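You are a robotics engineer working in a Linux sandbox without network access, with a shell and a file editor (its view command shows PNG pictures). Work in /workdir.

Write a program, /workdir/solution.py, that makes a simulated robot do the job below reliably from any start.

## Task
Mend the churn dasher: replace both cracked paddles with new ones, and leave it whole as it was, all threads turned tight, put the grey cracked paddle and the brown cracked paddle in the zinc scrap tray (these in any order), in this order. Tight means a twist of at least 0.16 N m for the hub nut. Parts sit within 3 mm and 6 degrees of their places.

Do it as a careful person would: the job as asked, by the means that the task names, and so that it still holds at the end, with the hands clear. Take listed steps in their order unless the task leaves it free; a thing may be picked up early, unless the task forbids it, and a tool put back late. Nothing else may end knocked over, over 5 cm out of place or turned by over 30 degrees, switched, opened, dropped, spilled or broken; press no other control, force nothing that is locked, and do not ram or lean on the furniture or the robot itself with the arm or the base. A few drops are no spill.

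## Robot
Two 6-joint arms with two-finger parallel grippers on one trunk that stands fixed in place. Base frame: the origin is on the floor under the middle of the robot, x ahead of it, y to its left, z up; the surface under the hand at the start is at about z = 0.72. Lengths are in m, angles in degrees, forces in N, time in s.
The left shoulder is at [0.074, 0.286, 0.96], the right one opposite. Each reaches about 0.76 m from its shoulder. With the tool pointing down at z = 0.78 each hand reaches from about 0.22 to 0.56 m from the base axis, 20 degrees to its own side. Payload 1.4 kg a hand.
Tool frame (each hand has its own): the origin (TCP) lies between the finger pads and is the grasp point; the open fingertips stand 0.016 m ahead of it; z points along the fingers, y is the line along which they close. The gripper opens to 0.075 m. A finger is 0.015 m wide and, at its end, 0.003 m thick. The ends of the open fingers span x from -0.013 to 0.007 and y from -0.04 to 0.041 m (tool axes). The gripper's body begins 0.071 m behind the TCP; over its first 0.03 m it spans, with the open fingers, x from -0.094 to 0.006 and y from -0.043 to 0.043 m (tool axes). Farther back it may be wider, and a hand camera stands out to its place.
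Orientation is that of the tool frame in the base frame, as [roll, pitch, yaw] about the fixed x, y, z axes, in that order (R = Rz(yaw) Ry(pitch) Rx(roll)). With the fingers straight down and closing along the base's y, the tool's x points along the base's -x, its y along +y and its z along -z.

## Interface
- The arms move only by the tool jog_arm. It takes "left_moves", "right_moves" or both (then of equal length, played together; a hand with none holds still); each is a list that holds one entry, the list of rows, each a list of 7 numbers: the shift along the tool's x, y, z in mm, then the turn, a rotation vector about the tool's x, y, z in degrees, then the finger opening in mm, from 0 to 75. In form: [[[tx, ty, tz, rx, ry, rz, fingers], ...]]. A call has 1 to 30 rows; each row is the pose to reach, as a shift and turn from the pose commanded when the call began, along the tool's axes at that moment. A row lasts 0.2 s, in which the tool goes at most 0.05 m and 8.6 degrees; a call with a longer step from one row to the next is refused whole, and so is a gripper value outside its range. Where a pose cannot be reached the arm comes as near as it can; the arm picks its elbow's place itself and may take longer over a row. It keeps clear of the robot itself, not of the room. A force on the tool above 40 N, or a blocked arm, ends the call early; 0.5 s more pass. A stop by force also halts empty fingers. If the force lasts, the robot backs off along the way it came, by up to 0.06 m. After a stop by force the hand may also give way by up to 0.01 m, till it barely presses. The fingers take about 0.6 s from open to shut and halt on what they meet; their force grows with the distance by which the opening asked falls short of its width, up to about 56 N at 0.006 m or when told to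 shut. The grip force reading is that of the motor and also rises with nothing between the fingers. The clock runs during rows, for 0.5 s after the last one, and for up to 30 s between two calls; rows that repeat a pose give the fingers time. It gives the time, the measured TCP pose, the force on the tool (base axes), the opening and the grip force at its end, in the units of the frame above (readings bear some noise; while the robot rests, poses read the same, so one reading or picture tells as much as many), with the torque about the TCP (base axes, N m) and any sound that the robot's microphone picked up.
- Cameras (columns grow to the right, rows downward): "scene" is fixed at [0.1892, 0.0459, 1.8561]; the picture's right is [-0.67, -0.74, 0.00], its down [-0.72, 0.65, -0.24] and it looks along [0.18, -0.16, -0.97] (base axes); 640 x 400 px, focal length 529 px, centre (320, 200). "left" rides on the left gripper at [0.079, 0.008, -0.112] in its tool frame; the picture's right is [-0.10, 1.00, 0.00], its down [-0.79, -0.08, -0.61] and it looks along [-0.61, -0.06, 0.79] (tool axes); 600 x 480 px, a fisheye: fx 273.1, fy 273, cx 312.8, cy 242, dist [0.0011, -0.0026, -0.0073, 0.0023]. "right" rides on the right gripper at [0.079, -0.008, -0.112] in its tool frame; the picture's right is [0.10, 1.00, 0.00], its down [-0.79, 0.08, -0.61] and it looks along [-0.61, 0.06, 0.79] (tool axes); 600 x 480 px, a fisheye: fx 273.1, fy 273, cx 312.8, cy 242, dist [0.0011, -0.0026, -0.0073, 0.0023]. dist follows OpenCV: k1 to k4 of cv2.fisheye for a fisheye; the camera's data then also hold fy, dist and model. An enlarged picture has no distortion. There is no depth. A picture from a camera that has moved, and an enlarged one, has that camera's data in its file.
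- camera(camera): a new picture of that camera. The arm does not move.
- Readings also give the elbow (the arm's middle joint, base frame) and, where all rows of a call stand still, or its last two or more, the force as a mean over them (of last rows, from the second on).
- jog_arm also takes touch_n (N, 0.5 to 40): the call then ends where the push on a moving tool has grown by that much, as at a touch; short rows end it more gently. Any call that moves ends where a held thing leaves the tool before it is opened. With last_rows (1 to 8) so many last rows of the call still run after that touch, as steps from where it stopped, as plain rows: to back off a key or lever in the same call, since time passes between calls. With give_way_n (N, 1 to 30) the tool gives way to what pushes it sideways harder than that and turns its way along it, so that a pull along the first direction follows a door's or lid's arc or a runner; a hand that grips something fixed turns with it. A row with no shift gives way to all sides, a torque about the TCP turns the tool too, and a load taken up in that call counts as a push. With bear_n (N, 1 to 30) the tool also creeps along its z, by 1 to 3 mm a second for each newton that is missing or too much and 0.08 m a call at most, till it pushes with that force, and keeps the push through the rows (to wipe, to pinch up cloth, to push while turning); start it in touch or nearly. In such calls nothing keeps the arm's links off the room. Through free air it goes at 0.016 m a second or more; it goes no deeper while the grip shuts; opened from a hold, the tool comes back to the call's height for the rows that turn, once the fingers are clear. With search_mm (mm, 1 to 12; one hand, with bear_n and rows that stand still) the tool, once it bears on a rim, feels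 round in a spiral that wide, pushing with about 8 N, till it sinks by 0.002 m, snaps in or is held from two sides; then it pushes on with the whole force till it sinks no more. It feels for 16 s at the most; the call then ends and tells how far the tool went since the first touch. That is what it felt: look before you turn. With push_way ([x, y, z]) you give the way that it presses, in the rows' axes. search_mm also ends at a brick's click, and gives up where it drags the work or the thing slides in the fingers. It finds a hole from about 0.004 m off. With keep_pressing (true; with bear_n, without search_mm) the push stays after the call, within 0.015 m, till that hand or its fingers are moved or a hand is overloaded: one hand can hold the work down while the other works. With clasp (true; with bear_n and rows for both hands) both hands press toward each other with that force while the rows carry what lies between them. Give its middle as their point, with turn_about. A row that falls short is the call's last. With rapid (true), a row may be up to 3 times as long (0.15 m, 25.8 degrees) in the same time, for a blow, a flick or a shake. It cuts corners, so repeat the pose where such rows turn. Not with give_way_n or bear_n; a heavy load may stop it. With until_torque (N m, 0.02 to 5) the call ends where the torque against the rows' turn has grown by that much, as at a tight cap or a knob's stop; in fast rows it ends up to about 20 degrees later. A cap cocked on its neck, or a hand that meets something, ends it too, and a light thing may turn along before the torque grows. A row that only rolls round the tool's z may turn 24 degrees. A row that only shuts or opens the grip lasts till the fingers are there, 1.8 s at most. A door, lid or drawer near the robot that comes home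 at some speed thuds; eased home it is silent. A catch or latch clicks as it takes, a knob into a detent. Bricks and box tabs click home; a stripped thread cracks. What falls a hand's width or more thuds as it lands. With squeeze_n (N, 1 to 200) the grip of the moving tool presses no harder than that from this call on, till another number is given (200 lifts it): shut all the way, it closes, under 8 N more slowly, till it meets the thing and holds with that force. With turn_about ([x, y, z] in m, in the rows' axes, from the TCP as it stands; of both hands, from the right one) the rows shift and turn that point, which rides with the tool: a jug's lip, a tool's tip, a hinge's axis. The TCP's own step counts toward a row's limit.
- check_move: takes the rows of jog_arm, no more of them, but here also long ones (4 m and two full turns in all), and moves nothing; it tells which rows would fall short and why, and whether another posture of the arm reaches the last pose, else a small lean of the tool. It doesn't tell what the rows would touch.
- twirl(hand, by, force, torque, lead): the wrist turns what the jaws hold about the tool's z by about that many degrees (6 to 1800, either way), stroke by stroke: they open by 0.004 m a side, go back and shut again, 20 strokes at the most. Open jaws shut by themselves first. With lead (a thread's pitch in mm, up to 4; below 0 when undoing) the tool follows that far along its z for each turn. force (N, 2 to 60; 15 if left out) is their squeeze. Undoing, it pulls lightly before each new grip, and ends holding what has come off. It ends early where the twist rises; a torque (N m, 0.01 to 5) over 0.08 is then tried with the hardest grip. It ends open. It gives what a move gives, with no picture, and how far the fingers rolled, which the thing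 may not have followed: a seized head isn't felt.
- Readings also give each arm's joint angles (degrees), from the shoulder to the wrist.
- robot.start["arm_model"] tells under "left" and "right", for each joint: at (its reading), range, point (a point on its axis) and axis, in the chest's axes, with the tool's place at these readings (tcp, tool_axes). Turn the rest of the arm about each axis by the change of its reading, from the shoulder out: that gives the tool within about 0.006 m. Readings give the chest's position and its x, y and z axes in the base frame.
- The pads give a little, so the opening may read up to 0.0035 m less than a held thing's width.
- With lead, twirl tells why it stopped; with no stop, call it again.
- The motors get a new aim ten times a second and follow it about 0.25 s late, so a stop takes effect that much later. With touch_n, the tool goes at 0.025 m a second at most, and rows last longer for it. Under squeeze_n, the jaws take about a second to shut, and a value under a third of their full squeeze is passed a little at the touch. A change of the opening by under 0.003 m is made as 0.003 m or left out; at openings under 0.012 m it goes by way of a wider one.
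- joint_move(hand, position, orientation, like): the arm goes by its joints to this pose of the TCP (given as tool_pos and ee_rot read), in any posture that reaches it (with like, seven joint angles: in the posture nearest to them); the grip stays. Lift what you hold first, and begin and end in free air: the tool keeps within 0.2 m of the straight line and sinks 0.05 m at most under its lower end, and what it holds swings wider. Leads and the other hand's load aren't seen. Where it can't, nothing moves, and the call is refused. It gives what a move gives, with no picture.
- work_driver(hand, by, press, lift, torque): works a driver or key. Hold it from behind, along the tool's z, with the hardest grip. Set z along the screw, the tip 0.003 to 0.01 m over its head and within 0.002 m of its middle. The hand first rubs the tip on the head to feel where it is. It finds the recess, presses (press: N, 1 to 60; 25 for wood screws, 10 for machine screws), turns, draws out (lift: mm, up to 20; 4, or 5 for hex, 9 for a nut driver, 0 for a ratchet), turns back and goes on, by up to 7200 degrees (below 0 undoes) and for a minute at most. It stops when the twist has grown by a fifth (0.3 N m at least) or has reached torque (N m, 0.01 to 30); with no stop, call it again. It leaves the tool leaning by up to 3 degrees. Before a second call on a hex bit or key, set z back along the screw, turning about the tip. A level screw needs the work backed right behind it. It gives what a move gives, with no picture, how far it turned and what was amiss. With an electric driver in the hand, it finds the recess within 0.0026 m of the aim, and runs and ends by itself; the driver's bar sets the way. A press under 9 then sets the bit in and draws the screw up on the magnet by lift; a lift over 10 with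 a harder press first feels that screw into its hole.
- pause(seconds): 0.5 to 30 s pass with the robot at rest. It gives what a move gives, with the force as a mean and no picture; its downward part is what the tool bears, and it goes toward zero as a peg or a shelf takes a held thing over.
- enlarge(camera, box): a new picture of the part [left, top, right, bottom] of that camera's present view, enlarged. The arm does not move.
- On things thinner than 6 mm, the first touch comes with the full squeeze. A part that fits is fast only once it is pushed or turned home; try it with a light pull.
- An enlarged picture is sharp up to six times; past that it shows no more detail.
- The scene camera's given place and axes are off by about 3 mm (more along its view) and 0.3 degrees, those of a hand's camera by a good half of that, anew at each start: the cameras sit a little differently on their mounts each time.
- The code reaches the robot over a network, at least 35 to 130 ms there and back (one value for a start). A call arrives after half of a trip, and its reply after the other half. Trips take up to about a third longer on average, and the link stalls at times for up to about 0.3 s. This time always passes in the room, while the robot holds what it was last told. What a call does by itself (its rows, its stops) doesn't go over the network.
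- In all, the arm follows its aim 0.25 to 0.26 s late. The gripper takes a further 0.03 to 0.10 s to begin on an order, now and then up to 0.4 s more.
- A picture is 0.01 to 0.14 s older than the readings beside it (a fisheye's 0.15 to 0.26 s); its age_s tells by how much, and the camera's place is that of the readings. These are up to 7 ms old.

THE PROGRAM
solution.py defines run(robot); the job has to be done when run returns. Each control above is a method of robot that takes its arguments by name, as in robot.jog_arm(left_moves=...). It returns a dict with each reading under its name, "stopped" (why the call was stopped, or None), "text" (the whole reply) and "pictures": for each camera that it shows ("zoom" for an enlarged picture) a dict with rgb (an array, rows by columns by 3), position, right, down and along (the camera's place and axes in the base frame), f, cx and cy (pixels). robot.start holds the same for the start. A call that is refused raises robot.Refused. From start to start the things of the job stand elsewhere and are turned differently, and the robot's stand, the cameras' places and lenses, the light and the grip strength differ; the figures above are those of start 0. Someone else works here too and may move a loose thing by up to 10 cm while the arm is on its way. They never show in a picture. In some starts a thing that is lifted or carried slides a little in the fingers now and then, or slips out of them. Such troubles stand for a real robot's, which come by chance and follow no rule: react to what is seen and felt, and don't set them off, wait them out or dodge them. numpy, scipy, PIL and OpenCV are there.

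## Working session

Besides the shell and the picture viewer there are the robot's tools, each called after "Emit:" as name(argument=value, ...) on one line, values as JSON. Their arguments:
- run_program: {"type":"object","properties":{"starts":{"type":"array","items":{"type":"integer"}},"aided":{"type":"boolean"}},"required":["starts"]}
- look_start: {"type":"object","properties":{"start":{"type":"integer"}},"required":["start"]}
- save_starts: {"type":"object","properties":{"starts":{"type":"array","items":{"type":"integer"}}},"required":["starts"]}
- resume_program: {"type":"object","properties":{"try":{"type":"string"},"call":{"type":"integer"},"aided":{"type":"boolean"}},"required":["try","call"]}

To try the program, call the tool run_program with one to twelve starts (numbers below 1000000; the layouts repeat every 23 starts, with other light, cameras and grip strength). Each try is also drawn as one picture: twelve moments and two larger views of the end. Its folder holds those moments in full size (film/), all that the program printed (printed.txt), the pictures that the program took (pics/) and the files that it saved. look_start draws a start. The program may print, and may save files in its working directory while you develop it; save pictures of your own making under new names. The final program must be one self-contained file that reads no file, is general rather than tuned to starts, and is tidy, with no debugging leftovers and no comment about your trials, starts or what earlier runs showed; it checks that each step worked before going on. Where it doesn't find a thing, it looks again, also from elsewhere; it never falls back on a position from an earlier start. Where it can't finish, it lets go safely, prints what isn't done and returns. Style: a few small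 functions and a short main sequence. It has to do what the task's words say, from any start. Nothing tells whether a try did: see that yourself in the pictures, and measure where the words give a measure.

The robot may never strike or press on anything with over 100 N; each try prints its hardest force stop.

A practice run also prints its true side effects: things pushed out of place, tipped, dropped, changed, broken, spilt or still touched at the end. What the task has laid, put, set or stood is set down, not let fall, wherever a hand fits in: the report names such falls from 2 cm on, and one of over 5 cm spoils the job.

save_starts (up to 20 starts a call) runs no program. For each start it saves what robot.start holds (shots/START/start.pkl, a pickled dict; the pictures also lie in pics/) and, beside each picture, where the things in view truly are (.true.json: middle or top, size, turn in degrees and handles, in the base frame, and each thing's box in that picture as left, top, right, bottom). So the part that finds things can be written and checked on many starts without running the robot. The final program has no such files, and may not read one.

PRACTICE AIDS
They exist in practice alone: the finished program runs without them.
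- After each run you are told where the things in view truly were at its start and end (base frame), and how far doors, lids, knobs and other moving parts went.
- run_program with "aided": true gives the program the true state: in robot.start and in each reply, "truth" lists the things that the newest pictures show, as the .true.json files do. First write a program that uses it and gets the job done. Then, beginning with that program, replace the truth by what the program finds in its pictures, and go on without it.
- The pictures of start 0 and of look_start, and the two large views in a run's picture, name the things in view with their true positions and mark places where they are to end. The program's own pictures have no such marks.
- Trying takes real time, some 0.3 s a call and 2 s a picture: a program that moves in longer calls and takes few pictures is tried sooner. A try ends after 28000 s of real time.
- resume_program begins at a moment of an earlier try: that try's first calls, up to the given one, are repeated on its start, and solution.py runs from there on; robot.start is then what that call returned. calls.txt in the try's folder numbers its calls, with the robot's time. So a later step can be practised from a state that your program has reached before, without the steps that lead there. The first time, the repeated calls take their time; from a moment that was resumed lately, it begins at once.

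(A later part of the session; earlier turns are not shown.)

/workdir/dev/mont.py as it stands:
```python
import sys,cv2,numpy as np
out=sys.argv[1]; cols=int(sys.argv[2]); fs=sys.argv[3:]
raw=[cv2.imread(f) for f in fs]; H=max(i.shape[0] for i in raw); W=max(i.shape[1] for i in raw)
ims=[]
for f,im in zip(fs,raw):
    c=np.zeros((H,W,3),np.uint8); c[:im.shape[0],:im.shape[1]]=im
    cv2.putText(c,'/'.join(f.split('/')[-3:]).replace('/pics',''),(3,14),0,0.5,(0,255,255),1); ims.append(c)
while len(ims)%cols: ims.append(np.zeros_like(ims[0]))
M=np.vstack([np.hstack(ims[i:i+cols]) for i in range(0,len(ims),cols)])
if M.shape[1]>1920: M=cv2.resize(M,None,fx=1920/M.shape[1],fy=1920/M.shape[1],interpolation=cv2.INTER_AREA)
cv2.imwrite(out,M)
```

```bash
cd /workdir/runs; cat > /workdir/dev/lg.sh <<'E'
#!/bin/sh
# lg.sh RUN from to : log lines between call numbers
awk -v a=$2 -v b=$3 '{ if ($1 ~ /^[0-9]+$/) n=$1; if (n>=a && n<=b) print }' /workdir/runs/$1/log.txt | sed -e 's/ cpu [0-9.]*//' -e 's/ mount (.*//' -e 's/TRUE-EST/T-E/' -e 's/  */ /g' -e 's/stopped in row/STOP/' | cut -c1-${4:-215}
E
chmod +x /workdir/dev/lg.sh; /workdir/dev/lg.sh 013_start2 368 406; echo; /workdir/dev/lg.sh 013_start20 328 341
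```

```text
368 627.4 r travel<pick<scrap 7 [315.6 -471.1 811.2|178.5 -60.5 61.4] err (-5.0 -5.5 2.7|-0.9 0.6 -0.2) q [83.] F [-0. 1. 1.] Mz 0.06 op 74.6 
 LOOK grey paddle #370 [0.72 0.54 0.37] n265 d(-9.4 1.1 0.9|1.6 0.6 -1.3) T-E [ 4. 2. -1.] yaw 149.0/149 tilt 0/1 
371 630.6 r move<pick<scrap 4 [315.8 -445.9 799.1|-176.4 -61.6 56.2] err (-6.2 0.0 2.3|-0.1 1.5 0.4) q [89.] F [-0. -1. 1.] Mz 0.05 op 74.6 
372 632.0 r move<pick<scrap 4 [327.3 -427.9 788.7|-176.6 -61.8 56.4] err (-6.0 -1.0 3.3|-0.0 1.3 0.4) q [92.] F [-1. -0. 0.] Mz 0.04 op 74.6 
373 632.9 r move<pick<scrap 1 [328.2 -430.1 787.5|-177.7 -61.6 57.2] err (-5.1 -3.2 2.2|-0.5 1.0 0.2) q [92.] F [-1. 2. 2.] Mz 0.01 op 74.6 
374 634.1 r fingers<pick<scrap 1 [329.8 -431.9 787.7|-178.6 -61.5 57.8] err (-3.5 -5.0 2.3|-0.8 0.7 0.1) q [91.] F [-0. -0. 1.] Mz 0.03 op 0.0 
375 635.5 r fingers<pick<scrap 1 [330.2 -432.2 787.6|-178.8 -61.5 58.0] err (-3.1 -5.3 2.3|-0.9 0.6 0.1) q [91.] F [-1. 1. 1.] Mz 0.00 op 75.0 
376 636.9 r back_off<pick<scrap 4 [304.1 -472.5 815.5|-177.8 -60.3 57.4] err (-3.7 -2.5 4.0|-0.7 1.0 0.2) q [84.] F [-0. 4. 0.] Mz -0.05 op 75.0 
!!! the fingers missed the grey paddle
377 638.8 r travel<pick<scrap 5 [306.8 -468.3 812.6|-178.8 -61.6 58.0] err (-3.8 -3.2 4.2|-0.8 0.5 0.1) q [84.] F [-0. 0. 2.] Mz 0.02 op 75.0 
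 LOOK grey paddle #379 [0.27 0.26 0.24] n265 d(7.5 15.9 -0.3|0.6 -0.1 4.0) NONE T-E [ 28. 46. -40.] yaw 150.0/149 tilt 90/1 
!!! the grey paddle is not where it was
380 643.1 r travel<overlook<outlooks<find 9 [332.5 -423.9 920.8|-178.7 14.3 157.0] err (-5.0 -4.2 0.8|-0.9 1.1 0.2) q [102.] F [ 0. -0. 1.] Mz -0.03 op 75.0 
 FIND grey paddle #382 [0.64 0.5 0.34] n300 d(-260.5 28.3 -41.5|83.8 -33.4 -10.7) #383 [0.6 0.4] n300 d(0.4 -0.9 0.3|0.2 0.6 -0.5) T-E [-2. 4. 0.] yaw 150.0/151 tilt 90/90 [366.9 -378.0 726.0|-90.0 3.0 151.0]
384 655.4 r travel<pick<scrap 10 [340.7 -407.6 786.0|-177.3 17.1 -117.8] err (-7.9 -2.8 3.3|-0.6 0.8 0.4) q [118.] F [-0. 0. 1.] Mz -0.05 op 75.0 
 LOOK grey paddle #386 [0.67 0.53 0.27] n265 d(-2.4 2.9 1.1|-0.8 0.8 -0.0) T-E [ 0. 1. -1.] yaw 150.0/151 tilt 90/89 
387 658.7 r move<pick<scrap 4 [343.1 -398.9 762.5|-178.0 15.3 -118.2] err (-8.4 -3.5 1.9|-1.0 1.5 0.2) q [118.] F [-1. -0. 1.] Mz 0.03 op 75.0 
388 660.1 r move<pick<scrap 4 [349.2 -393.3 739.8|-177.9 15.8 -118.2] err (-6.8 -3.8 3.2|-0.6 1.1 0.2) q [118.] F [-4. 1. 4.] Mz 0.04 op 75.0 
389 661.0 r move<pick<scrap 1 [349.1 -393.3 739.9|-177.9 15.8 -118.2] err (-6.9 -3.8 3.3|-0.6 1.1 0.2) q [118.] F [-4. 0. 2.] Mz 0.05 op 75.0 
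390 662.5 r fingers<pick<scrap 1 [352.5 -394.3 740.8|-177.5 15.9 -118.0] err (-3.5 -4.8 4.1|-0.7 0.7 0.3) q [118.] F [-2. 0. 2.] Mz 0.06 op 64.3 
391 663.9 r pick<scrap 4 [347.8 -396.1 775.2|-178.2 15.6 -118.4] err (-4.7 -1.7 4.4|0.1 0.7 -0.2) q [117.] F [-1. 0. -2.] Mz -0.02 op 64.3 T-E [ 1. 3. -1.] yaw 150.0/151 tilt 90/89
 INSPECT grey paddle #393 [0.72 0.53 0.4 ] n253 d(1.3 1.6 -0.2|-0.0 -0.4 -0.8) T-E [ 1. 2. -1.] yaw 150.0/150 tilt 90/89 
394 671.7 r travel<set_down<scrap 26 [439.2 -152.4 792.2|-175.5 16.3 159.3] err (-5.2 -3.9 -0.4|-1.1 1.1 0.1) q [84.] F [-2. -1. 0.] Mz 0.01 op 64.3 T-E [-1. -0. 0.] yaw 67.0/67 tilt 89/90
 INSPECT grey paddle #396 [0.67 0.45 0.43] n253 d(-0.2 0.1 0.2|0.0 0.3 -0.0) T-E [-0. -0. 0.] yaw 67.0/67 tilt 89/89 
 LOOK scrap tray #397 [0.59 0.58 0.52] n305 d(-1.1 2.0 -2.7|0.8 0.2 0.4) T-E [-3. 2. 4.] yaw -113.0/67 tilt 0/1 
398 675.5 r move<set_down<scrap 3 [434.9 -151.4 769.5|-175.8 15.9 159.3] err (-8.8 -4.5 -3.6|-0.9 1.6 -0.2) q [87.] F [2. 0. 0.] Mz -0.02 op 64.3 T-E [-0. -1. 0.] yaw 67.0/67 tilt 90/89
399 677.3 r set_down<scrap 6 [430.9 -152.2 743.6|-175.6 15.6 159.8] err (-12.8 -5.3 7.4|-0.9 2.0 0.3) q [88.] F [-4. -2. 8.] Mz 0.01 op 64.3 T-E [ 1. -1. 1.] yaw 67.0/68 tilt 90/89
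400 678.1 r release<set_down<scrap 1 [431.5 -152.5 744.7|-175.6 15.6 159.8] err (0.6 -0.3 1.1|0.0 0.0 -0.0) q [88.] F [4. 1. 3.] Mz -0.02 op 64.3 
401 679.6 r fingers<release<set_down<scrap 1 [431.8 -152.9 744.8|-175.6 15.7 159.7] err (0.9 -0.7 1.3|-0.0 -0.1 -0.1) q [88.] F [-1. 0. 0.] Mz 0.02 op 75.0 
402 681.0 r back_off<release<set_down<scrap 4 [413.1 -148.8 791.2|-174.3 14.9 160.2] err (-7.3 -4.1 -1.6|-0.9 1.1 0.2) q [89.] F [ 1. -0. -2.] Mz 0.04 op 75.0 
 LOOK grey paddle #404 [0.71 0.28 0.27] n184 d(-1.0 0.9 0.7|1.2 -0.5 0.3) T-E [ 1. -2. -0.] yaw 68.0/68 tilt 90/89 
405 686.8 r withdraw<clear_away 16 [236.0 -501.7 987.4|-179.1 -0.3 150.0] err (-4.0 -1.7 7.4|-0.6 0.7 0.0) q [83.] F [-2. 3. -1.] Mz -0.06 op 75.0 

330 577.9 r move<pick<scrap 3 [350.5 -408.9 794.8|-177.1 -62.5 57.9] err (-4.5 1.7 -1.2|0.3 0.7 0.1) q [91.] F [-0. -0. 0.] Mz 0.07 op 74.5 
331 579.1 r move<pick<scrap 3 [361.4 -388.8 782.0|-176.8 -62.6 57.6] err (-4.6 2.4 -2.5|0.5 0.8 0.2) q [94.] F [ 0. -2. -2.] Mz 0.09 op 74.5 
332 579.9 r move<pick<scrap 1 [364.8 -391.8 784.4|-178.9 -62.4 59.4] err (-1.2 -0.6 -0.1|-0.1 0.0 0.1) q [93.] F [-1. 0. -2.] Mz 0.00 op 74.5 
333 581.3 r fingers<pick<scrap 1 [367.4 -394.3 787.1|179.1 -62.2 61.0] err (1.4 -3.0 2.6|-0.8 -0.6 -0.1) q [93.] F [ 0. -1. -0.] Mz 0.02 op 0.0 
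334 582.5 r fingers<pick<scrap 1 [367.4 -394.3 787.1|179.1 -62.2 61.1] err (1.4 -3.0 2.6|-0.8 -0.6 -0.0) q [93.] F [ 0. 1. -1.] Mz -0.02 op 74.9 
335 584.0 r back_off<pick<scrap 4 [345.7 -435.1 812.7|177.9 -62.0 61.9] err (0.4 -2.5 2.3|-0.4 -0.4 -0.2) q [86.] F [-0. -0. -2.] Mz -0.04 op 74.9 
!!! the fingers missed the brown paddle
336 584.9 r travel<pick<scrap 1 [340.3 -428.0 807.2|-176.7 -62.8 57.2] err (-3.8 1.9 -0.3|0.7 0.7 -0.2) q [87.] F [-1. -1. 2.] Mz -0.03 op 74.9 
 LOOK brown paddle #338 [0.15 0.14 0.13] n264 d(-1.7 4.2 0.1|0.2 -0.9 4.9) NONE T-E [ 23. 40. -39.] yaw 158.0/150 tilt 90/1 
!!! the brown paddle is not where it was
339 589.0 r travel<overlook<outlooks<find 8 [368.1 -380.1 920.4|-179.7 15.0 165.2] err (-1.8 3.9 0.4|-0.3 0.0 0.1) q [96.] F [ 3. -2. 2.] Mz 0.03 op 74.9 
 FIND brown paddle #341 [0.76 0.62 0.52] n298 d(-0.0 0.8 0.6|-0.2 0.3 -1.6) #342 [0.77 0.49] n298 d(0.6 -0.2 -0.6|-0.1 0.0 -0.1) T-E [0. 0. 0.] yaw 158.0/159 tilt 90/90 [392.8 -344.5 726.0|-90.0 3.0 158.6]
```

```bash
cd /workdir/runs; /workdir/dev/lg.sh 013_start16 378 419 200; echo; /workdir/dev/lg.sh 013_start14 384 397 200
```

```text
378 639.9 r move<pick<scrap 3 [331.0 -393.0 784.5|-176.9 -62.7 57.7] err (-1.8 -0.2 -0.6|0.2 0.6 0.6) q [94.] F [-1. 0. 0.] Mz 0.05 op 74.5 
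379 641.4 r fingers<pick<scrap 1 [330.7 -392.1 784.7|-176.5 -63.2 57.1] err (-2.0 0.6 -0.5|0.6 0.5 0.3) q [94.] F [ 0. -1. 0.] Mz 0.02 op 64.4 
380 642.9 r pick<scrap 4 [332.4 -393.0 813.4|-176.1 -63.2 56.8] err (1.7 -0.9 -1.3|0.1 0.1 0.0) q [96.] F [ 1. -2. -3.] Mz -0.01 op 64.4 T-E [ 3. 0. -1.] yaw 150.0/150 tilt 0/2
 INSPECT brown paddle #382 [0.73 0.49 0.43] n251 d(0.5 0.3 -1.1|-0.1 -0.7 -0.4) T-E [ 2. -1. 0.] yaw 150.0/150 tilt 0/2 
383 649.6 r travel<set_down<scrap 21 [307.9 -101.5 785.1|177.4 26.4 -111.8] err (-5.7 -5.9 -3.8|-1.5 0.3 0.6) q [118.] F [-2. -1. 2.] Mz 0.01 op 64.4 T-E [-0. -2. -2.] yaw -20.0/-20 tilt 89/88
 INSPECT brown paddle #385 [0.72 0.42] n251 d(0.0 -0.1 0.1|-0.0 0.0 0.0) T-E [ 0. -2. -2.] yaw -20.0/-20 tilt 89/88 
 LOOK scrap tray #386 [0.75 0.63 0.54] n75 d(-7.6 11.1 -1.0|0.1 0.4 -0.1) T-E [-1. -4. 1.] yaw -20.0/-21 tilt 0/0 
387 653.3 r move<set_down<scrap 3 [299.3 -89.8 764.1|176.3 26.8 -112.4] err (-6.7 -5.6 -4.7|-0.8 1.1 0.5) q [120.] F [-0. 0. 1.] Mz 0.01 op 64.4 T-E [ 0. -2. -1.] yaw -20.0/-20 tilt 90/89
388 655.2 r set_down<scrap 6 [316.6 -78.8 742.7|179.1 29.9 -111.4] err (10.5 5.5 10.8|1.1 -2.4 0.2) q [119.] F [-4. -3. 11.] Mz -0.07 op 64.4 T-E [ 1. -1. -0.] yaw -20.0/-20 tilt 93/92
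389 656.0 r release<set_down<scrap 1 [317.1 -78.6 743.0|179.1 30.0 -111.4] err (0.5 0.2 0.3|0.1 -0.0 0.0) q [119.] F [-3. -2. 7.] Mz -0.08 op 64.4 
390 657.0 r fingers<release<set_down<scrap 1 [317.5 -78.5 743.1|179.2 30.3 -111.0] err (0.9 0.3 0.4|0.4 -0.2 0.3) q [119.] F [-1. 1. 3.] Mz 0.00 op 75.1 
391 658.5 r back_off<release<set_down<scrap 4 [307.3 -105.2 787.3|179.6 30.3 -110.3] err (-1.8 -3.0 1.1|-0.1 -0.4 0.5) q [123.] F [ 1. 1. -2.] Mz -0.01 op 75.1 
 LOOK brown paddle #393 [0.32 0.27 0.26] n265 d(1.8 -1.4 -3.3|-1.0 1.2 0.4) NONE T-E [ 2. -1. -4.] yaw -20.0/-20 tilt 90/92 
!!! the brown paddle is not where it was
394 662.2 r travel<overlook<outlooks<find 5 [323.2 -63.8 924.8|-179.7 15.2 -139.0] err (-0.3 -4.2 4.8|-0.0 -0.3 0.7) q [85.] F [-2. -2. -2.] Mz 0.01 op 75.1 
 FIND brown paddle #396 [0.61 0.47 0.46] n249 d(-114.2 -285.0 -39.8|-23.7 99.8 85.8) #397 [0.64 0.31 0.27] n299 d(-1.2 -2.8 3.7|-0.9 0.6 0.5) T-E [-2. -2. 4.] yaw -20.0/-20 tilt 90/90 [326.9 -59.4 726
===== scrap 0 at call 397
398 674.8 r travel<pick<scrap 19 [420.4 -467.6 809.9|-179.7 -61.8 60.1] err (2.5 -2.5 2.5|-0.1 0.1 0.5) q [58.] F [ 0. -2. 0.] Mz 0.09 op 75.1 
 LOOK grey paddle #400 [0.76 0.38 0.25] n265 d(-3.9 2.1 -0.1|1.2 0.1 -0.1) T-E [ 3. -0. 1.] yaw 150.0/150 tilt 0/1 
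401 678.1 r move<pick<scrap 3 [424.7 -445.1 795.0|-177.6 -62.8 58.1] err (-0.4 -0.5 -0.0|0.1 0.3 0.5) q [63.] F [ 2. -4. -2.] Mz 0.07 op 75.1 
402 679.3 r move<pick<scrap 3 [436.2 -425.9 783.1|-177.4 -62.7 58.0] err (0.1 -0.6 -0.6|0.1 0.4 0.5) q [67.] F [ 1. -1. -1.] Mz 0.07 op 75.1 
403 680.9 r fingers<pick<scrap 1 [436.2 -425.7 783.4|-177.3 -62.8 57.7] err (0.1 -0.4 -0.2|0.2 0.4 0.4) q [67.] F [ 1. -3. -0.] Mz 0.01 op 64.4 
404 682.3 r pick<scrap 4 [438.0 -425.3 812.8|-175.9 -63.0 56.9] err (1.8 0.4 -0.6|0.5 0.4 0.4) q [67.] F [ 2. -2. -2.] Mz -0.01 op 64.4 T-E [ 2. -1. 0.] yaw 150.0/151 tilt 1/2
 INSPECT grey paddle #406 [0.71 0.5 0.45] n251 d(0.1 -0.3 -0.5|-0.3 -0.4 -0.4) T-E [ 2. -1. 1.] yaw 150.0/150 tilt 1/2 
407 689.6 r travel<set_down<scrap 23 [349.5 -95.8 781.8|179.0 27.2 159.6] err (-7.4 -5.0 -5.4|-1.4 0.9 1.2) q [107.] F [-0. -0. 0.] Mz -0.03 op 64.4 T-E [-1. -2. -1.] yaw -109.0/-109 tilt 90/89
 INSPECT grey paddle #409 [0.75 0.48 0.45] n251 d(0.1 -0.0 -0.0|-0.1 0.0 -0.0) T-E [-1. -2. -1.] yaw -109.0/-109 tilt 90/89 
 LOOK scrap tray #410 [0.66 0.39 0.35] n72 d(14.8 12.5 -0.4|-0.2 -0.4 0.3) T-E [ 3. -4. 1.] yaw -20.0/-20 tilt 0/0 
411 693.7 r move<set_down<scrap 4 [368.4 -80.5 765.1|177.7 27.9 158.8] err (-3.2 -2.1 -3.1|-0.6 0.2 0.5) q [103.] F [-2. -2. 0.] Mz -0.02 op 64.4 T-E [-1. -1. -1.] yaw -109.0/-110 tilt 91/90
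412 695.5 r set_down<scrap 6 [369.3 -79.8 747.0|177.8 27.7 159.2] err (-2.2 -1.4 15.9|-0.7 0.5 0.9) q [103.] F [-6. -4. 16.] Mz 0.03 op 64.4 T-E [-1. -1. -1.] yaw -109.0/-109 tilt 90/90
413 696.4 r release<set_down<scrap 1 [369.8 -79.3 748.0|177.7 27.7 159.4] err (0.4 0.4 0.9|0.1 -0.0 0.2) q [102.] F [-2. -1. 5.] Mz -0.02 op 64.4 
414 697.4 r fingers<release<set_down<scrap 1 [369.9 -79.2 748.0|177.6 27.8 159.3] err (0.6 0.6 1.0|0.1 -0.2 0.2) q [103.] F [-2. -1. 1.] Mz 0.01 op 75.1 
415 698.9 r back_off<release<set_down<scrap 4 [346.8 -76.2 790.4|178.1 27.8 159.8] err (-0.6 -3.4 -1.8|-0.4 0.1 0.3) q [105.] F [ 4. 2. -2.] Mz 0.06 op 75.1 
 LOOK grey paddle #417 [0.46 0.45 0.36] n264 d(0.5 -1.3 1.0|0.3 1.2 -1.3) T-E [-1. 0. -5.] yaw -108.0/-111 tilt 83/89 
418 705.4 r withdraw<clear_away 19 [242.5 -501.3 980.1|179.6 -0.1 150.5] err (2.5 -1.3 0.1|0.4 -0.1 0.5) q [79.] F [ 1. 0. -0.] Mz -0.03 op 75.1 

384 633.5 r release<set_down<scrap 1 [426.3 44.5 743.7|-178.3 27.6 -173.9] err (0.5 0.2 0.3|0.1 -0.1 -0.1) q [64.] F [-1. -2. 3.] Mz 0.03 op 64.6 
385 634.5 r fingers<release<set_down<scrap 1 [427.0 44.3 744.1|-178.3 27.7 -173.7] err (1.1 0.1 0.7|0.1 -0.2 0.1) q [64.] F [-0. 1. 2.] Mz 0.07 op 74.5 
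386 635.9 r back_off<release<set_down<scrap 4 [402.4 41.6 785.7|-178.3 27.2 -173.9] err (-1.3 -1.7 -2.6|-0.1 0.5 -0.2) q [69.] F [ 3. 2. -2.] Mz 0.04 op 74.5 
 LOOK brown paddle #388 [0.7 0.51 0.32] n251 d(0.9 0.5 0.4|-0.1 1.0 1.0) T-E [ 1. -5. -2.] yaw 94.0/95 tilt 90/89 
===== scrap 0 at call 388
389 643.6 r travel<pick<scrap 24 [452.2 -392.4 804.9|-175.4 -61.7 55.7] err (-5.1 3.0 -3.6|1.1 1.8 -0.2) q [80.] F [-1. 3. 1.] Mz 0.00 op 74.5 
 LOOK grey paddle #391 [0.21 0.18 0.17] n264 d(-17.4 -2.2 -2.8|-0.8 -0.3 -1.6) NONE T-E [ 27. 45. -39.] yaw 146.0/150 tilt 90/0 
!!! the grey paddle is not where it was
392 647.7 r travel<overlook<outlooks<find 8 [481.7 -349.7 918.8|-179.8 14.6 173.8] err (-1.5 0.6 -1.2|-0.2 0.4 0.0) q [62.] F [ 4. -0. -0.] Mz -0.01 op 74.5 
 FIND grey paddle #394 [0.8 0.56 0.5 ] n121 d(-1.1 -0.4 -0.1|-0.0 -0.0 0.1) #395 [0.74 0.73 0.72] n121 d(0.1 -0.1 -0.6|-155.2 -90.1 -9.4) T-E [-98. -8. 83.] yaw 45.0/-150 tilt 0/90 [635.4 -140.0 726.0
!!! no hand can move the grey paddle to its place
!!! no hand can move the grey paddle to its place
!!! no hand can move the grey paddle to its place
!!! no hand can move the grey paddle to its place
!!! no hand can move the grey paddle to its place
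!!! no hand can move the grey paddle to its place
!!! no hand can move the grey paddle to its place
!!! no hand can move the grey paddle to its place
!!! no hand can move the grey paddle to its place
!!! no hand can move the grey paddle to its place
!!! no hand can move the grey paddle to its place
!!! no hand can move the grey paddle to its place
395 648.8 r withdraw<clear_away 10 [481.8 -349.4 918.7|-179.9 14.6 173.8] err (241.8 150.6 -61.3|-4.7 -14.0 23.6) q [62.] F [ 2. -1. -0.] Mz 0.02 op 74.5 
end at 395 of 396 (jog_arm)
```

```bash
cd /workdir/runs; /workdir/dev/lg.sh 013_start22 98 150 230 | grep -v "^[0-9].*move<"
```

```text
100 213.4 r set_down<take_out 4 [370.9 -318.5 798.3|-179.9 29.9 -150.9] err (-0.8 -1.4 7.0|0.1 0.2 -0.2) q [128.] F [-4. -0. 13.] Mz 0.01 op 7.8 T-E [-1. -1. -0.] yaw -151.0/-150 tilt 0/0
101 214.2 r release<set_down<take_out 1 [370.8 -319.0 799.1|-179.9 29.9 -150.9] err (-0.1 -0.5 0.8|0.0 -0.0 -0.0) q [128.] F [-1. -0. 5.] Mz 0.00 op 7.8 
102 216.1 r fingers<release<set_down<take_out 1 [371.0 -319.1 799.4|-179.8 29.9 -150.9] err (0.1 -0.6 1.1|-0.1 -0.0 -0.0) q [128.] F [-1. -0. -1.] Mz 0.00 op 35.8 
103 217.5 r back_off<release<set_down<take_out 4 [349.3 -332.6 847.5|-179.6 29.7 -150.8] err (0.1 -1.5 4.7|-0.2 0.1 0.1) q [127.] F [ 0. 0. -3.] Mz -0.03 op 35.8 
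 LOOK grey paddle #105 [0.73 0.42 0.28] n276 d(0.4 -0.6 1.4|0.2 0.3 -0.2) T-E [-1. 0. -1.] yaw -151.0/-150 tilt 0/1 
===== take_out 1 at call 105
106 222.6 r withdraw<travel<pick<take_out 9 [240.5 -499.0 980.3|-179.9 -0.1 150.2] err (0.5 1.0 0.3|-0.0 0.2 0.2) q [84.] F [-2. 3. -2.] Mz 0.02 op 35.8 
107 228.4 l travel<pick<take_out 24 [447.4 -73.0 882.2|179.7 40.2 134.8] err (-0.6 -2.5 3.9|-0.2 -0.2 -0.3) q [72.] F [-4. 4. 0.] Mz -0.06 op 36.0 
 LOOK dasher #109 [0.32 0.31 0.29] n641 d(4.6 -35.8 18.8|-2.5 -2.5 -1.3) NONE T-E [-1. -3. 0.] yaw -90.0/0 tilt 0/0 off [0. 0. 0. 0. 0. 0.]
!!! the dasher is not where it was
110 236.6 l withdraw<outlooks<find 24 [238.0 500.3 981.9|179.2 -0.2 -150.0] err (-2.0 0.3 1.9|0.6 0.6 -0.0) q [82.] F [1. 2. 0.] Mz -0.03 op 36.0 
 FIND dasher #111 [0.66 0.28 0.27] n869 d(-49.8 -343.9 0.3|-0.2 -0.1 44.8) #112 [0.78 0.22 0.21] n870 d(-0.0 0.3 4.7|-0.6 0.1 -0.3) [506.0 -133.2 720.0|0.0 0.0 -0.2]
113 247.4 l travel<pick<take_out 25 [450.4 -78.0 885.9|-179.7 40.8 134.8] err (1.8 -2.6 7.6|-0.7 -0.4 -0.2) q [70.] F [-6. 6. 1.] Mz -0.02 op 36.0 
 LOOK dasher #115 [0.31 0.28 0.27] n697 d(5.9 -29.1 16.1|-1.4 -1.3 0.0) NONE T-E [-1. 3. 0.] yaw -90.0/-0 tilt 0/0 off [0. 0. 0. 0. 0. 0.]
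!!! the dasher is not where it was
116 255.7 l withdraw<outlooks<find 24 [235.0 500.1 980.2|179.4 -0.1 -150.1] err (-5.0 0.1 0.2|0.5 0.4 -0.1) q [83.] F [4. 2. 1.] Mz 0.06 op 36.0 
 FIND dasher #117 [0.66 0.27 0.24] n869 d(-49.7 -342.1 0.3|-0.2 -0.1 45.0) #118 [0.76 0.19 0.18] n870 d(-0.1 0.3 4.3|-0.5 0.1 -0.1) [506.0 -133.2 720.0|0.0 0.0 -0.3]
119 266.9 l travel<pick<take_out 24 [452.1 -70.9 880.6|179.6 40.0 135.0] err (3.4 4.4 2.2|0.3 -0.2 0.5) q [71.] F [-4. 7. 1.] Mz -0.09 op 35.8 
 LOOK dasher #121 [0.31 0.29 0.27] n556 d(17.4 -38.8 22.4|-4.0 -4.4 7.1) NONE T-E [-1. 3. 0.] yaw -90.0/-0 tilt 0/0 off [0. 0. 0. 0. 0. 0.]
!!! the dasher is not where it was
122 275.0 l withdraw<outlooks<find 24 [237.1 501.5 980.9|179.1 -0.4 -150.1] err (-2.9 1.5 0.9|0.6 0.8 -0.1) q [82.] F [2. 2. 1.] Mz 0.03 op 36.0 
 FIND dasher #123 [0.64 0.28 0.27] n869 d(-74.3 -353.7 0.5|-0.0 -0.1 36.0) #124 [0.73 0.21 0.17] n870 d(0.2 0.3 4.1|-0.7 0.1 -0.7) [505.8 -133.3 720.0|0.0 0.0 -0.0]
125 286.0 l travel<pick<take_out 25 [452.1 -76.6 886.8|-179.7 41.3 135.3] err (3.9 -0.9 8.5|-1.0 -0.8 0.1) q [71.] F [-4. 5. 2.] Mz -0.01 op 35.8 
 LOOK dasher #127 [0.28 0.24 0.23] n653 d(13.0 -37.0 13.3|-0.7 -1.3 -2.6) NONE T-E [-1. 3. 0.] yaw -90.0/-0 tilt 0/0 off [0. 0. 0. 0. 0. 0.]
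!!! the dasher is not where it was
128 293.9 l withdraw<outlooks<find 24 [237.9 500.3 981.3|179.2 -0.4 -150.0] err (-2.1 0.3 1.3|0.5 0.7 -0.0) q [82.] F [3. 2. 0.] Mz 0.05 op 36.0 
 FIND dasher #129 [0.66 0.29 0.25] n869 d(-49.7 -342.3 0.2|-0.2 -0.1 45.1) #130 [0.78 0.19 0.18] n870 d(-0.2 0.5 5.3|-0.6 0.1 -0.0) [505.9 -133.3 720.0|0.0 0.0 0.1]
131 304.4 l travel<pick<take_out 25 [447.6 -77.5 884.0|-179.5 40.6 135.3] err (-0.7 -1.8 5.7|-0.7 -0.2 -0.0) q [71.] F [-2. 3. 2.] Mz -0.11 op 36.0 
 LOOK dasher #133 [0.3 0.29 0.28] n696 d(2.6 -29.0 16.1|-1.6 -0.5 0.3) NONE T-E [-1. 3. 0.] yaw -90.0/0 tilt 0/0 off [0. 0. 0. 0. 0. 0.]
!!! the dasher is not where it was
134 312.6 l withdraw<outlooks<find 24 [234.4 500.8 980.6|179.2 -0.4 -150.0] err (-5.6 0.8 0.6|0.5 0.7 0.0) q [82.] F [3. 2. 0.] Mz 0.01 op 36.0 
 FIND dasher #135 [0.66 0.26 0.25] n869 d(-49.8 -342.0 0.3|-0.1 -0.1 45.1) #136 [0.78 0.22 0.19] n870 d(-0.1 0.2 4.6|-0.6 0.1 -0.3) [506.0 -133.3 720.0|0.0 0.0 -0.1]
137 323.0 l travel<pick<take_out 24 [452.3 -70.5 880.9|179.6 40.4 135.4] err (3.9 5.1 2.5|-0.0 -0.5 0.8) q [71.] F [-4. 6. 0.] Mz -0.02 op 35.8 
 LOOK dasher #139 [0.29 0.28 0.27] n623 d(9.2 -34.4 7.2|-1.5 0.4 5.3) NONE T-E [-1. 3. 0.] yaw -90.0/-0 tilt 0/0 off [0. 0. 0. 0. 0. 0.]
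!!! the dasher is not where it was
140 330.9 l withdraw<outlooks<find 24 [240.2 498.0 977.1|179.2 -0.5 -150.2] err (0.2 -2.0 -2.9|0.4 0.9 -0.2) q [82.] F [3. 3. 1.] Mz 0.05 op 36.0 
 FIND dasher #141 [0.65 0.64 0.28] n869 d(-50.1 -344.2 0.6|-0.1 -0.1 45.8) #142 [0.73 0.24 0.17] n870 d(0.0 0.4 3.9|-0.6 0.1 -0.7) [505.7 -133.4 720.0|0.0 0.0 0.0]
143 341.1 l travel<pick<take_out 24 [451.1 -74.3 884.3|180.0 40.6 135.2] err (3.0 1.5 6.0|-0.4 -0.4 0.2) q [71.] F [-4. 6. 3.] Mz -0.12 op 35.8 
 LOOK dasher #145 [0.33 0.28 0.27] n629 d(20.7 -40.5 21.9|-4.5 -4.1 7.4) T-E [-16. 38. -21.] yaw -90.0/8 tilt 0/6 off [0. 0. 0. 0. 0. 0.]
 LOOK brown paddle #146 [0.38 0.37 0.31] n211 d(-3.2 3.0 -0.2|-0.5 -0.7 -1.1) T-E [-13. 40. -17.] yaw 140.0/142 tilt 0/6 
!!! the brown paddle has been moved
147 350.9 l withdraw<travel<pick<take_out 24 [239.6 500.4 979.7|179.2 0.0 -149.9] err (-0.4 0.4 -0.3|0.7 0.4 0.1) q [82.] F [2. 2. 1.] Mz 0.02 op 36.0 
148 354.7 r travel<pick<take_out 16 [454.9 -117.1 897.1|-179.1 35.6 143.0] err (-0.5 -0.3 0.7|0.3 0.4 0.1) q [76.] F [-3. -3. 0.] Mz 0.06 op 35.8 
 LOOK dasher #150 [0.29 0.28 0.25] n678 d(14.4 -10.1 0.5|0.0 -0.4 -0.7) NONE T-E [-16. 38. -21.] yaw -90.0/8 tilt 0/6 off [-0.2 1.6 -0.3 1. -1.7 -0.8]
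!!! the dasher is not where it was
```

```bash
cd /workdir/runs; ls 013_start14/ov | tail -8; python3 ../dev/mont.py /workdir/v/a.jpg 2 013_start14/ov/391*.jpg 013_start14/ov/394*.jpg 013_start14/ov/395*.jpg 013_start22/ov/109*.jpg; /workdir/dev/lg.sh 013_start14 350 372 190
```

```text
388_look_brown_paddle.jpg
388_look_brown_paddle.pkl
391_look_grey_paddle.jpg
391_look_grey_paddle.pkl
394_find_grey_paddle.jpg
394_find_grey_paddle.pkl
395_find_grey_paddle.jpg
395_find_grey_paddle.pkl
350 580.2 r back_off<tighten<screw_on_nut 4 [494.9 -180.4 923.4|-179.5 11.2 -173.2] err (-1.1 -1.9 -2.1|-0.1 0.2 -0.6) q [42.] F [-0. -0. -2.] Mz 0.04 op 59.7 T-E [-3. -2. 2.] yaw 152.0/0 ti
===== scrap 1 at call 350
351 584.1 r travel<pick<scrap 14 [380.3 -463.4 807.4|-178.7 -61.5 59.2] err (-4.0 2.1 -1.9|0.1 0.3 -0.4) q [71.] F [ 0. -0. 1.] Mz 0.07 op 74.9 
 LOOK brown paddle #353 [0.72 0.34 0.28] n264 d(-6.4 2.2 -2.2|0.7 -0.3 -0.5) T-E [ 4. -0. 1.] yaw 150.0/150 tilt 0/0 
354 587.1 r move<pick<scrap 3 [384.7 -442.5 792.8|-178.0 -62.5 58.4] err (-3.5 1.8 -2.0|0.4 0.4 -0.1) q [76.] F [-0. -1. 0.] Mz 0.01 op 74.9 
355 588.3 r move<pick<scrap 3 [395.1 -423.2 780.8|-176.9 -62.3 57.4] err (-4.0 1.8 -2.4|0.5 1.0 -0.1) q [79.] F [ 0. -3. -2.] Mz 0.01 op 74.9 
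356 589.1 r move<pick<scrap 1 [397.7 -425.1 782.3|-178.5 -62.2 58.8] err (-1.3 -0.1 -0.9|0.1 0.3 -0.2) q [79.] F [-1. 1. -1.] Mz 0.00 op 74.9 
357 590.2 r fingers<pick<scrap 1 [398.9 -425.7 782.7|179.8 -62.2 60.4] err (-0.1 -0.7 -0.5|-0.4 -0.3 -0.1) q [79.] F [-1. -0. -1.] Mz 0.00 op 0.0 
358 591.6 r fingers<pick<scrap 1 [399.3 -425.9 783.0|179.4 -62.2 60.7] err (0.3 -0.9 -0.2|-0.5 -0.5 -0.2) q [79.] F [-1. 0. -0.] Mz 0.01 op 74.9 
359 593.1 r back_off<pick<scrap 4 [375.1 -465.2 806.0|179.2 -61.9 60.6] err (-2.2 -1.0 -0.4|-0.2 0.0 -0.2) q [72.] F [-1. 5. 2.] Mz -0.07 op 74.9 
!!! the fingers missed the brown paddle
360 594.0 r travel<pick<scrap 1 [375.6 -464.9 806.4|-179.7 -62.1 59.9] err (-1.7 -1.3 -0.0|-0.3 -0.1 -0.1) q [72.] F [0. 1. 0.] Mz 0.02 op 74.9 
 LOOK brown paddle #362 [0.24 0.22 0.21] n264 d(4.7 13.3 3.7|1.2 0.0 2.8) NONE T-E [ 26. 40. -38.] yaw 145.0/150 tilt 90/0 
!!! the brown paddle is not where it was
363 598.3 r travel<overlook<outlooks<find 8 [401.1 -416.9 919.1|-179.7 14.7 162.0] err (-2.0 0.9 -0.9|-0.2 0.4 -0.0) q [84.] F [ 4. -2. 0.] Mz 0.03 op 74.9 
 FIND brown paddle #365 [0.72 0.71 0.52] n300 d(-275.2 -8.1 -39.7|83.3 -35.6 -16.9) #366 [0.74 0.73 0.43] n300 d(1.0 0.1 -1.0|-1.5 0.3 -0.7) T-E [-0. 2. 0.] yaw 145.0/145 tilt 90/90 [429.4 -
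367 609.8 r travel<pick<scrap 7 [399.2 -416.1 776.8|-177.2 28.1 -123.8] err (-3.5 -1.8 -1.4|0.4 0.3 -0.5) q [103.] F [1. 0. 2.] Mz -0.09 op 74.9 
 LOOK brown paddle #369 [0.72 0.38 0.28] n264 d(-2.3 0.8 0.3|-1.0 0.9 0.1) T-E [ 2. 2. -0.] yaw 145.0/146 tilt 90/89 
370 612.8 r move<pick<scrap 3 [403.3 -403.4 754.7|-178.0 26.5 -123.8] err (-5.3 0.5 -2.4|0.4 1.0 -0.2) q [103.] F [-2. 0. 0.] Mz 0.05 op 74.9 
371 614.0 r move<pick<scrap 3 [409.7 -398.0 738.5|-177.9 26.1 -124.3] err (-6.2 -2.6 3.6|0.0 1.2 -0.8) q [102.] F [-6. 1. 7.] Mz 0.13 op 74.9 
372 614.9 r move<pick<scrap 1 [409.6 -398.0 738.6|-178.0 26.0 -124.4] err (-6.2 -2.7 3.7|0.0 1.2 -0.8) q [102.] F [-3. -2. 6.] Mz 0.15 op 74.9 
```

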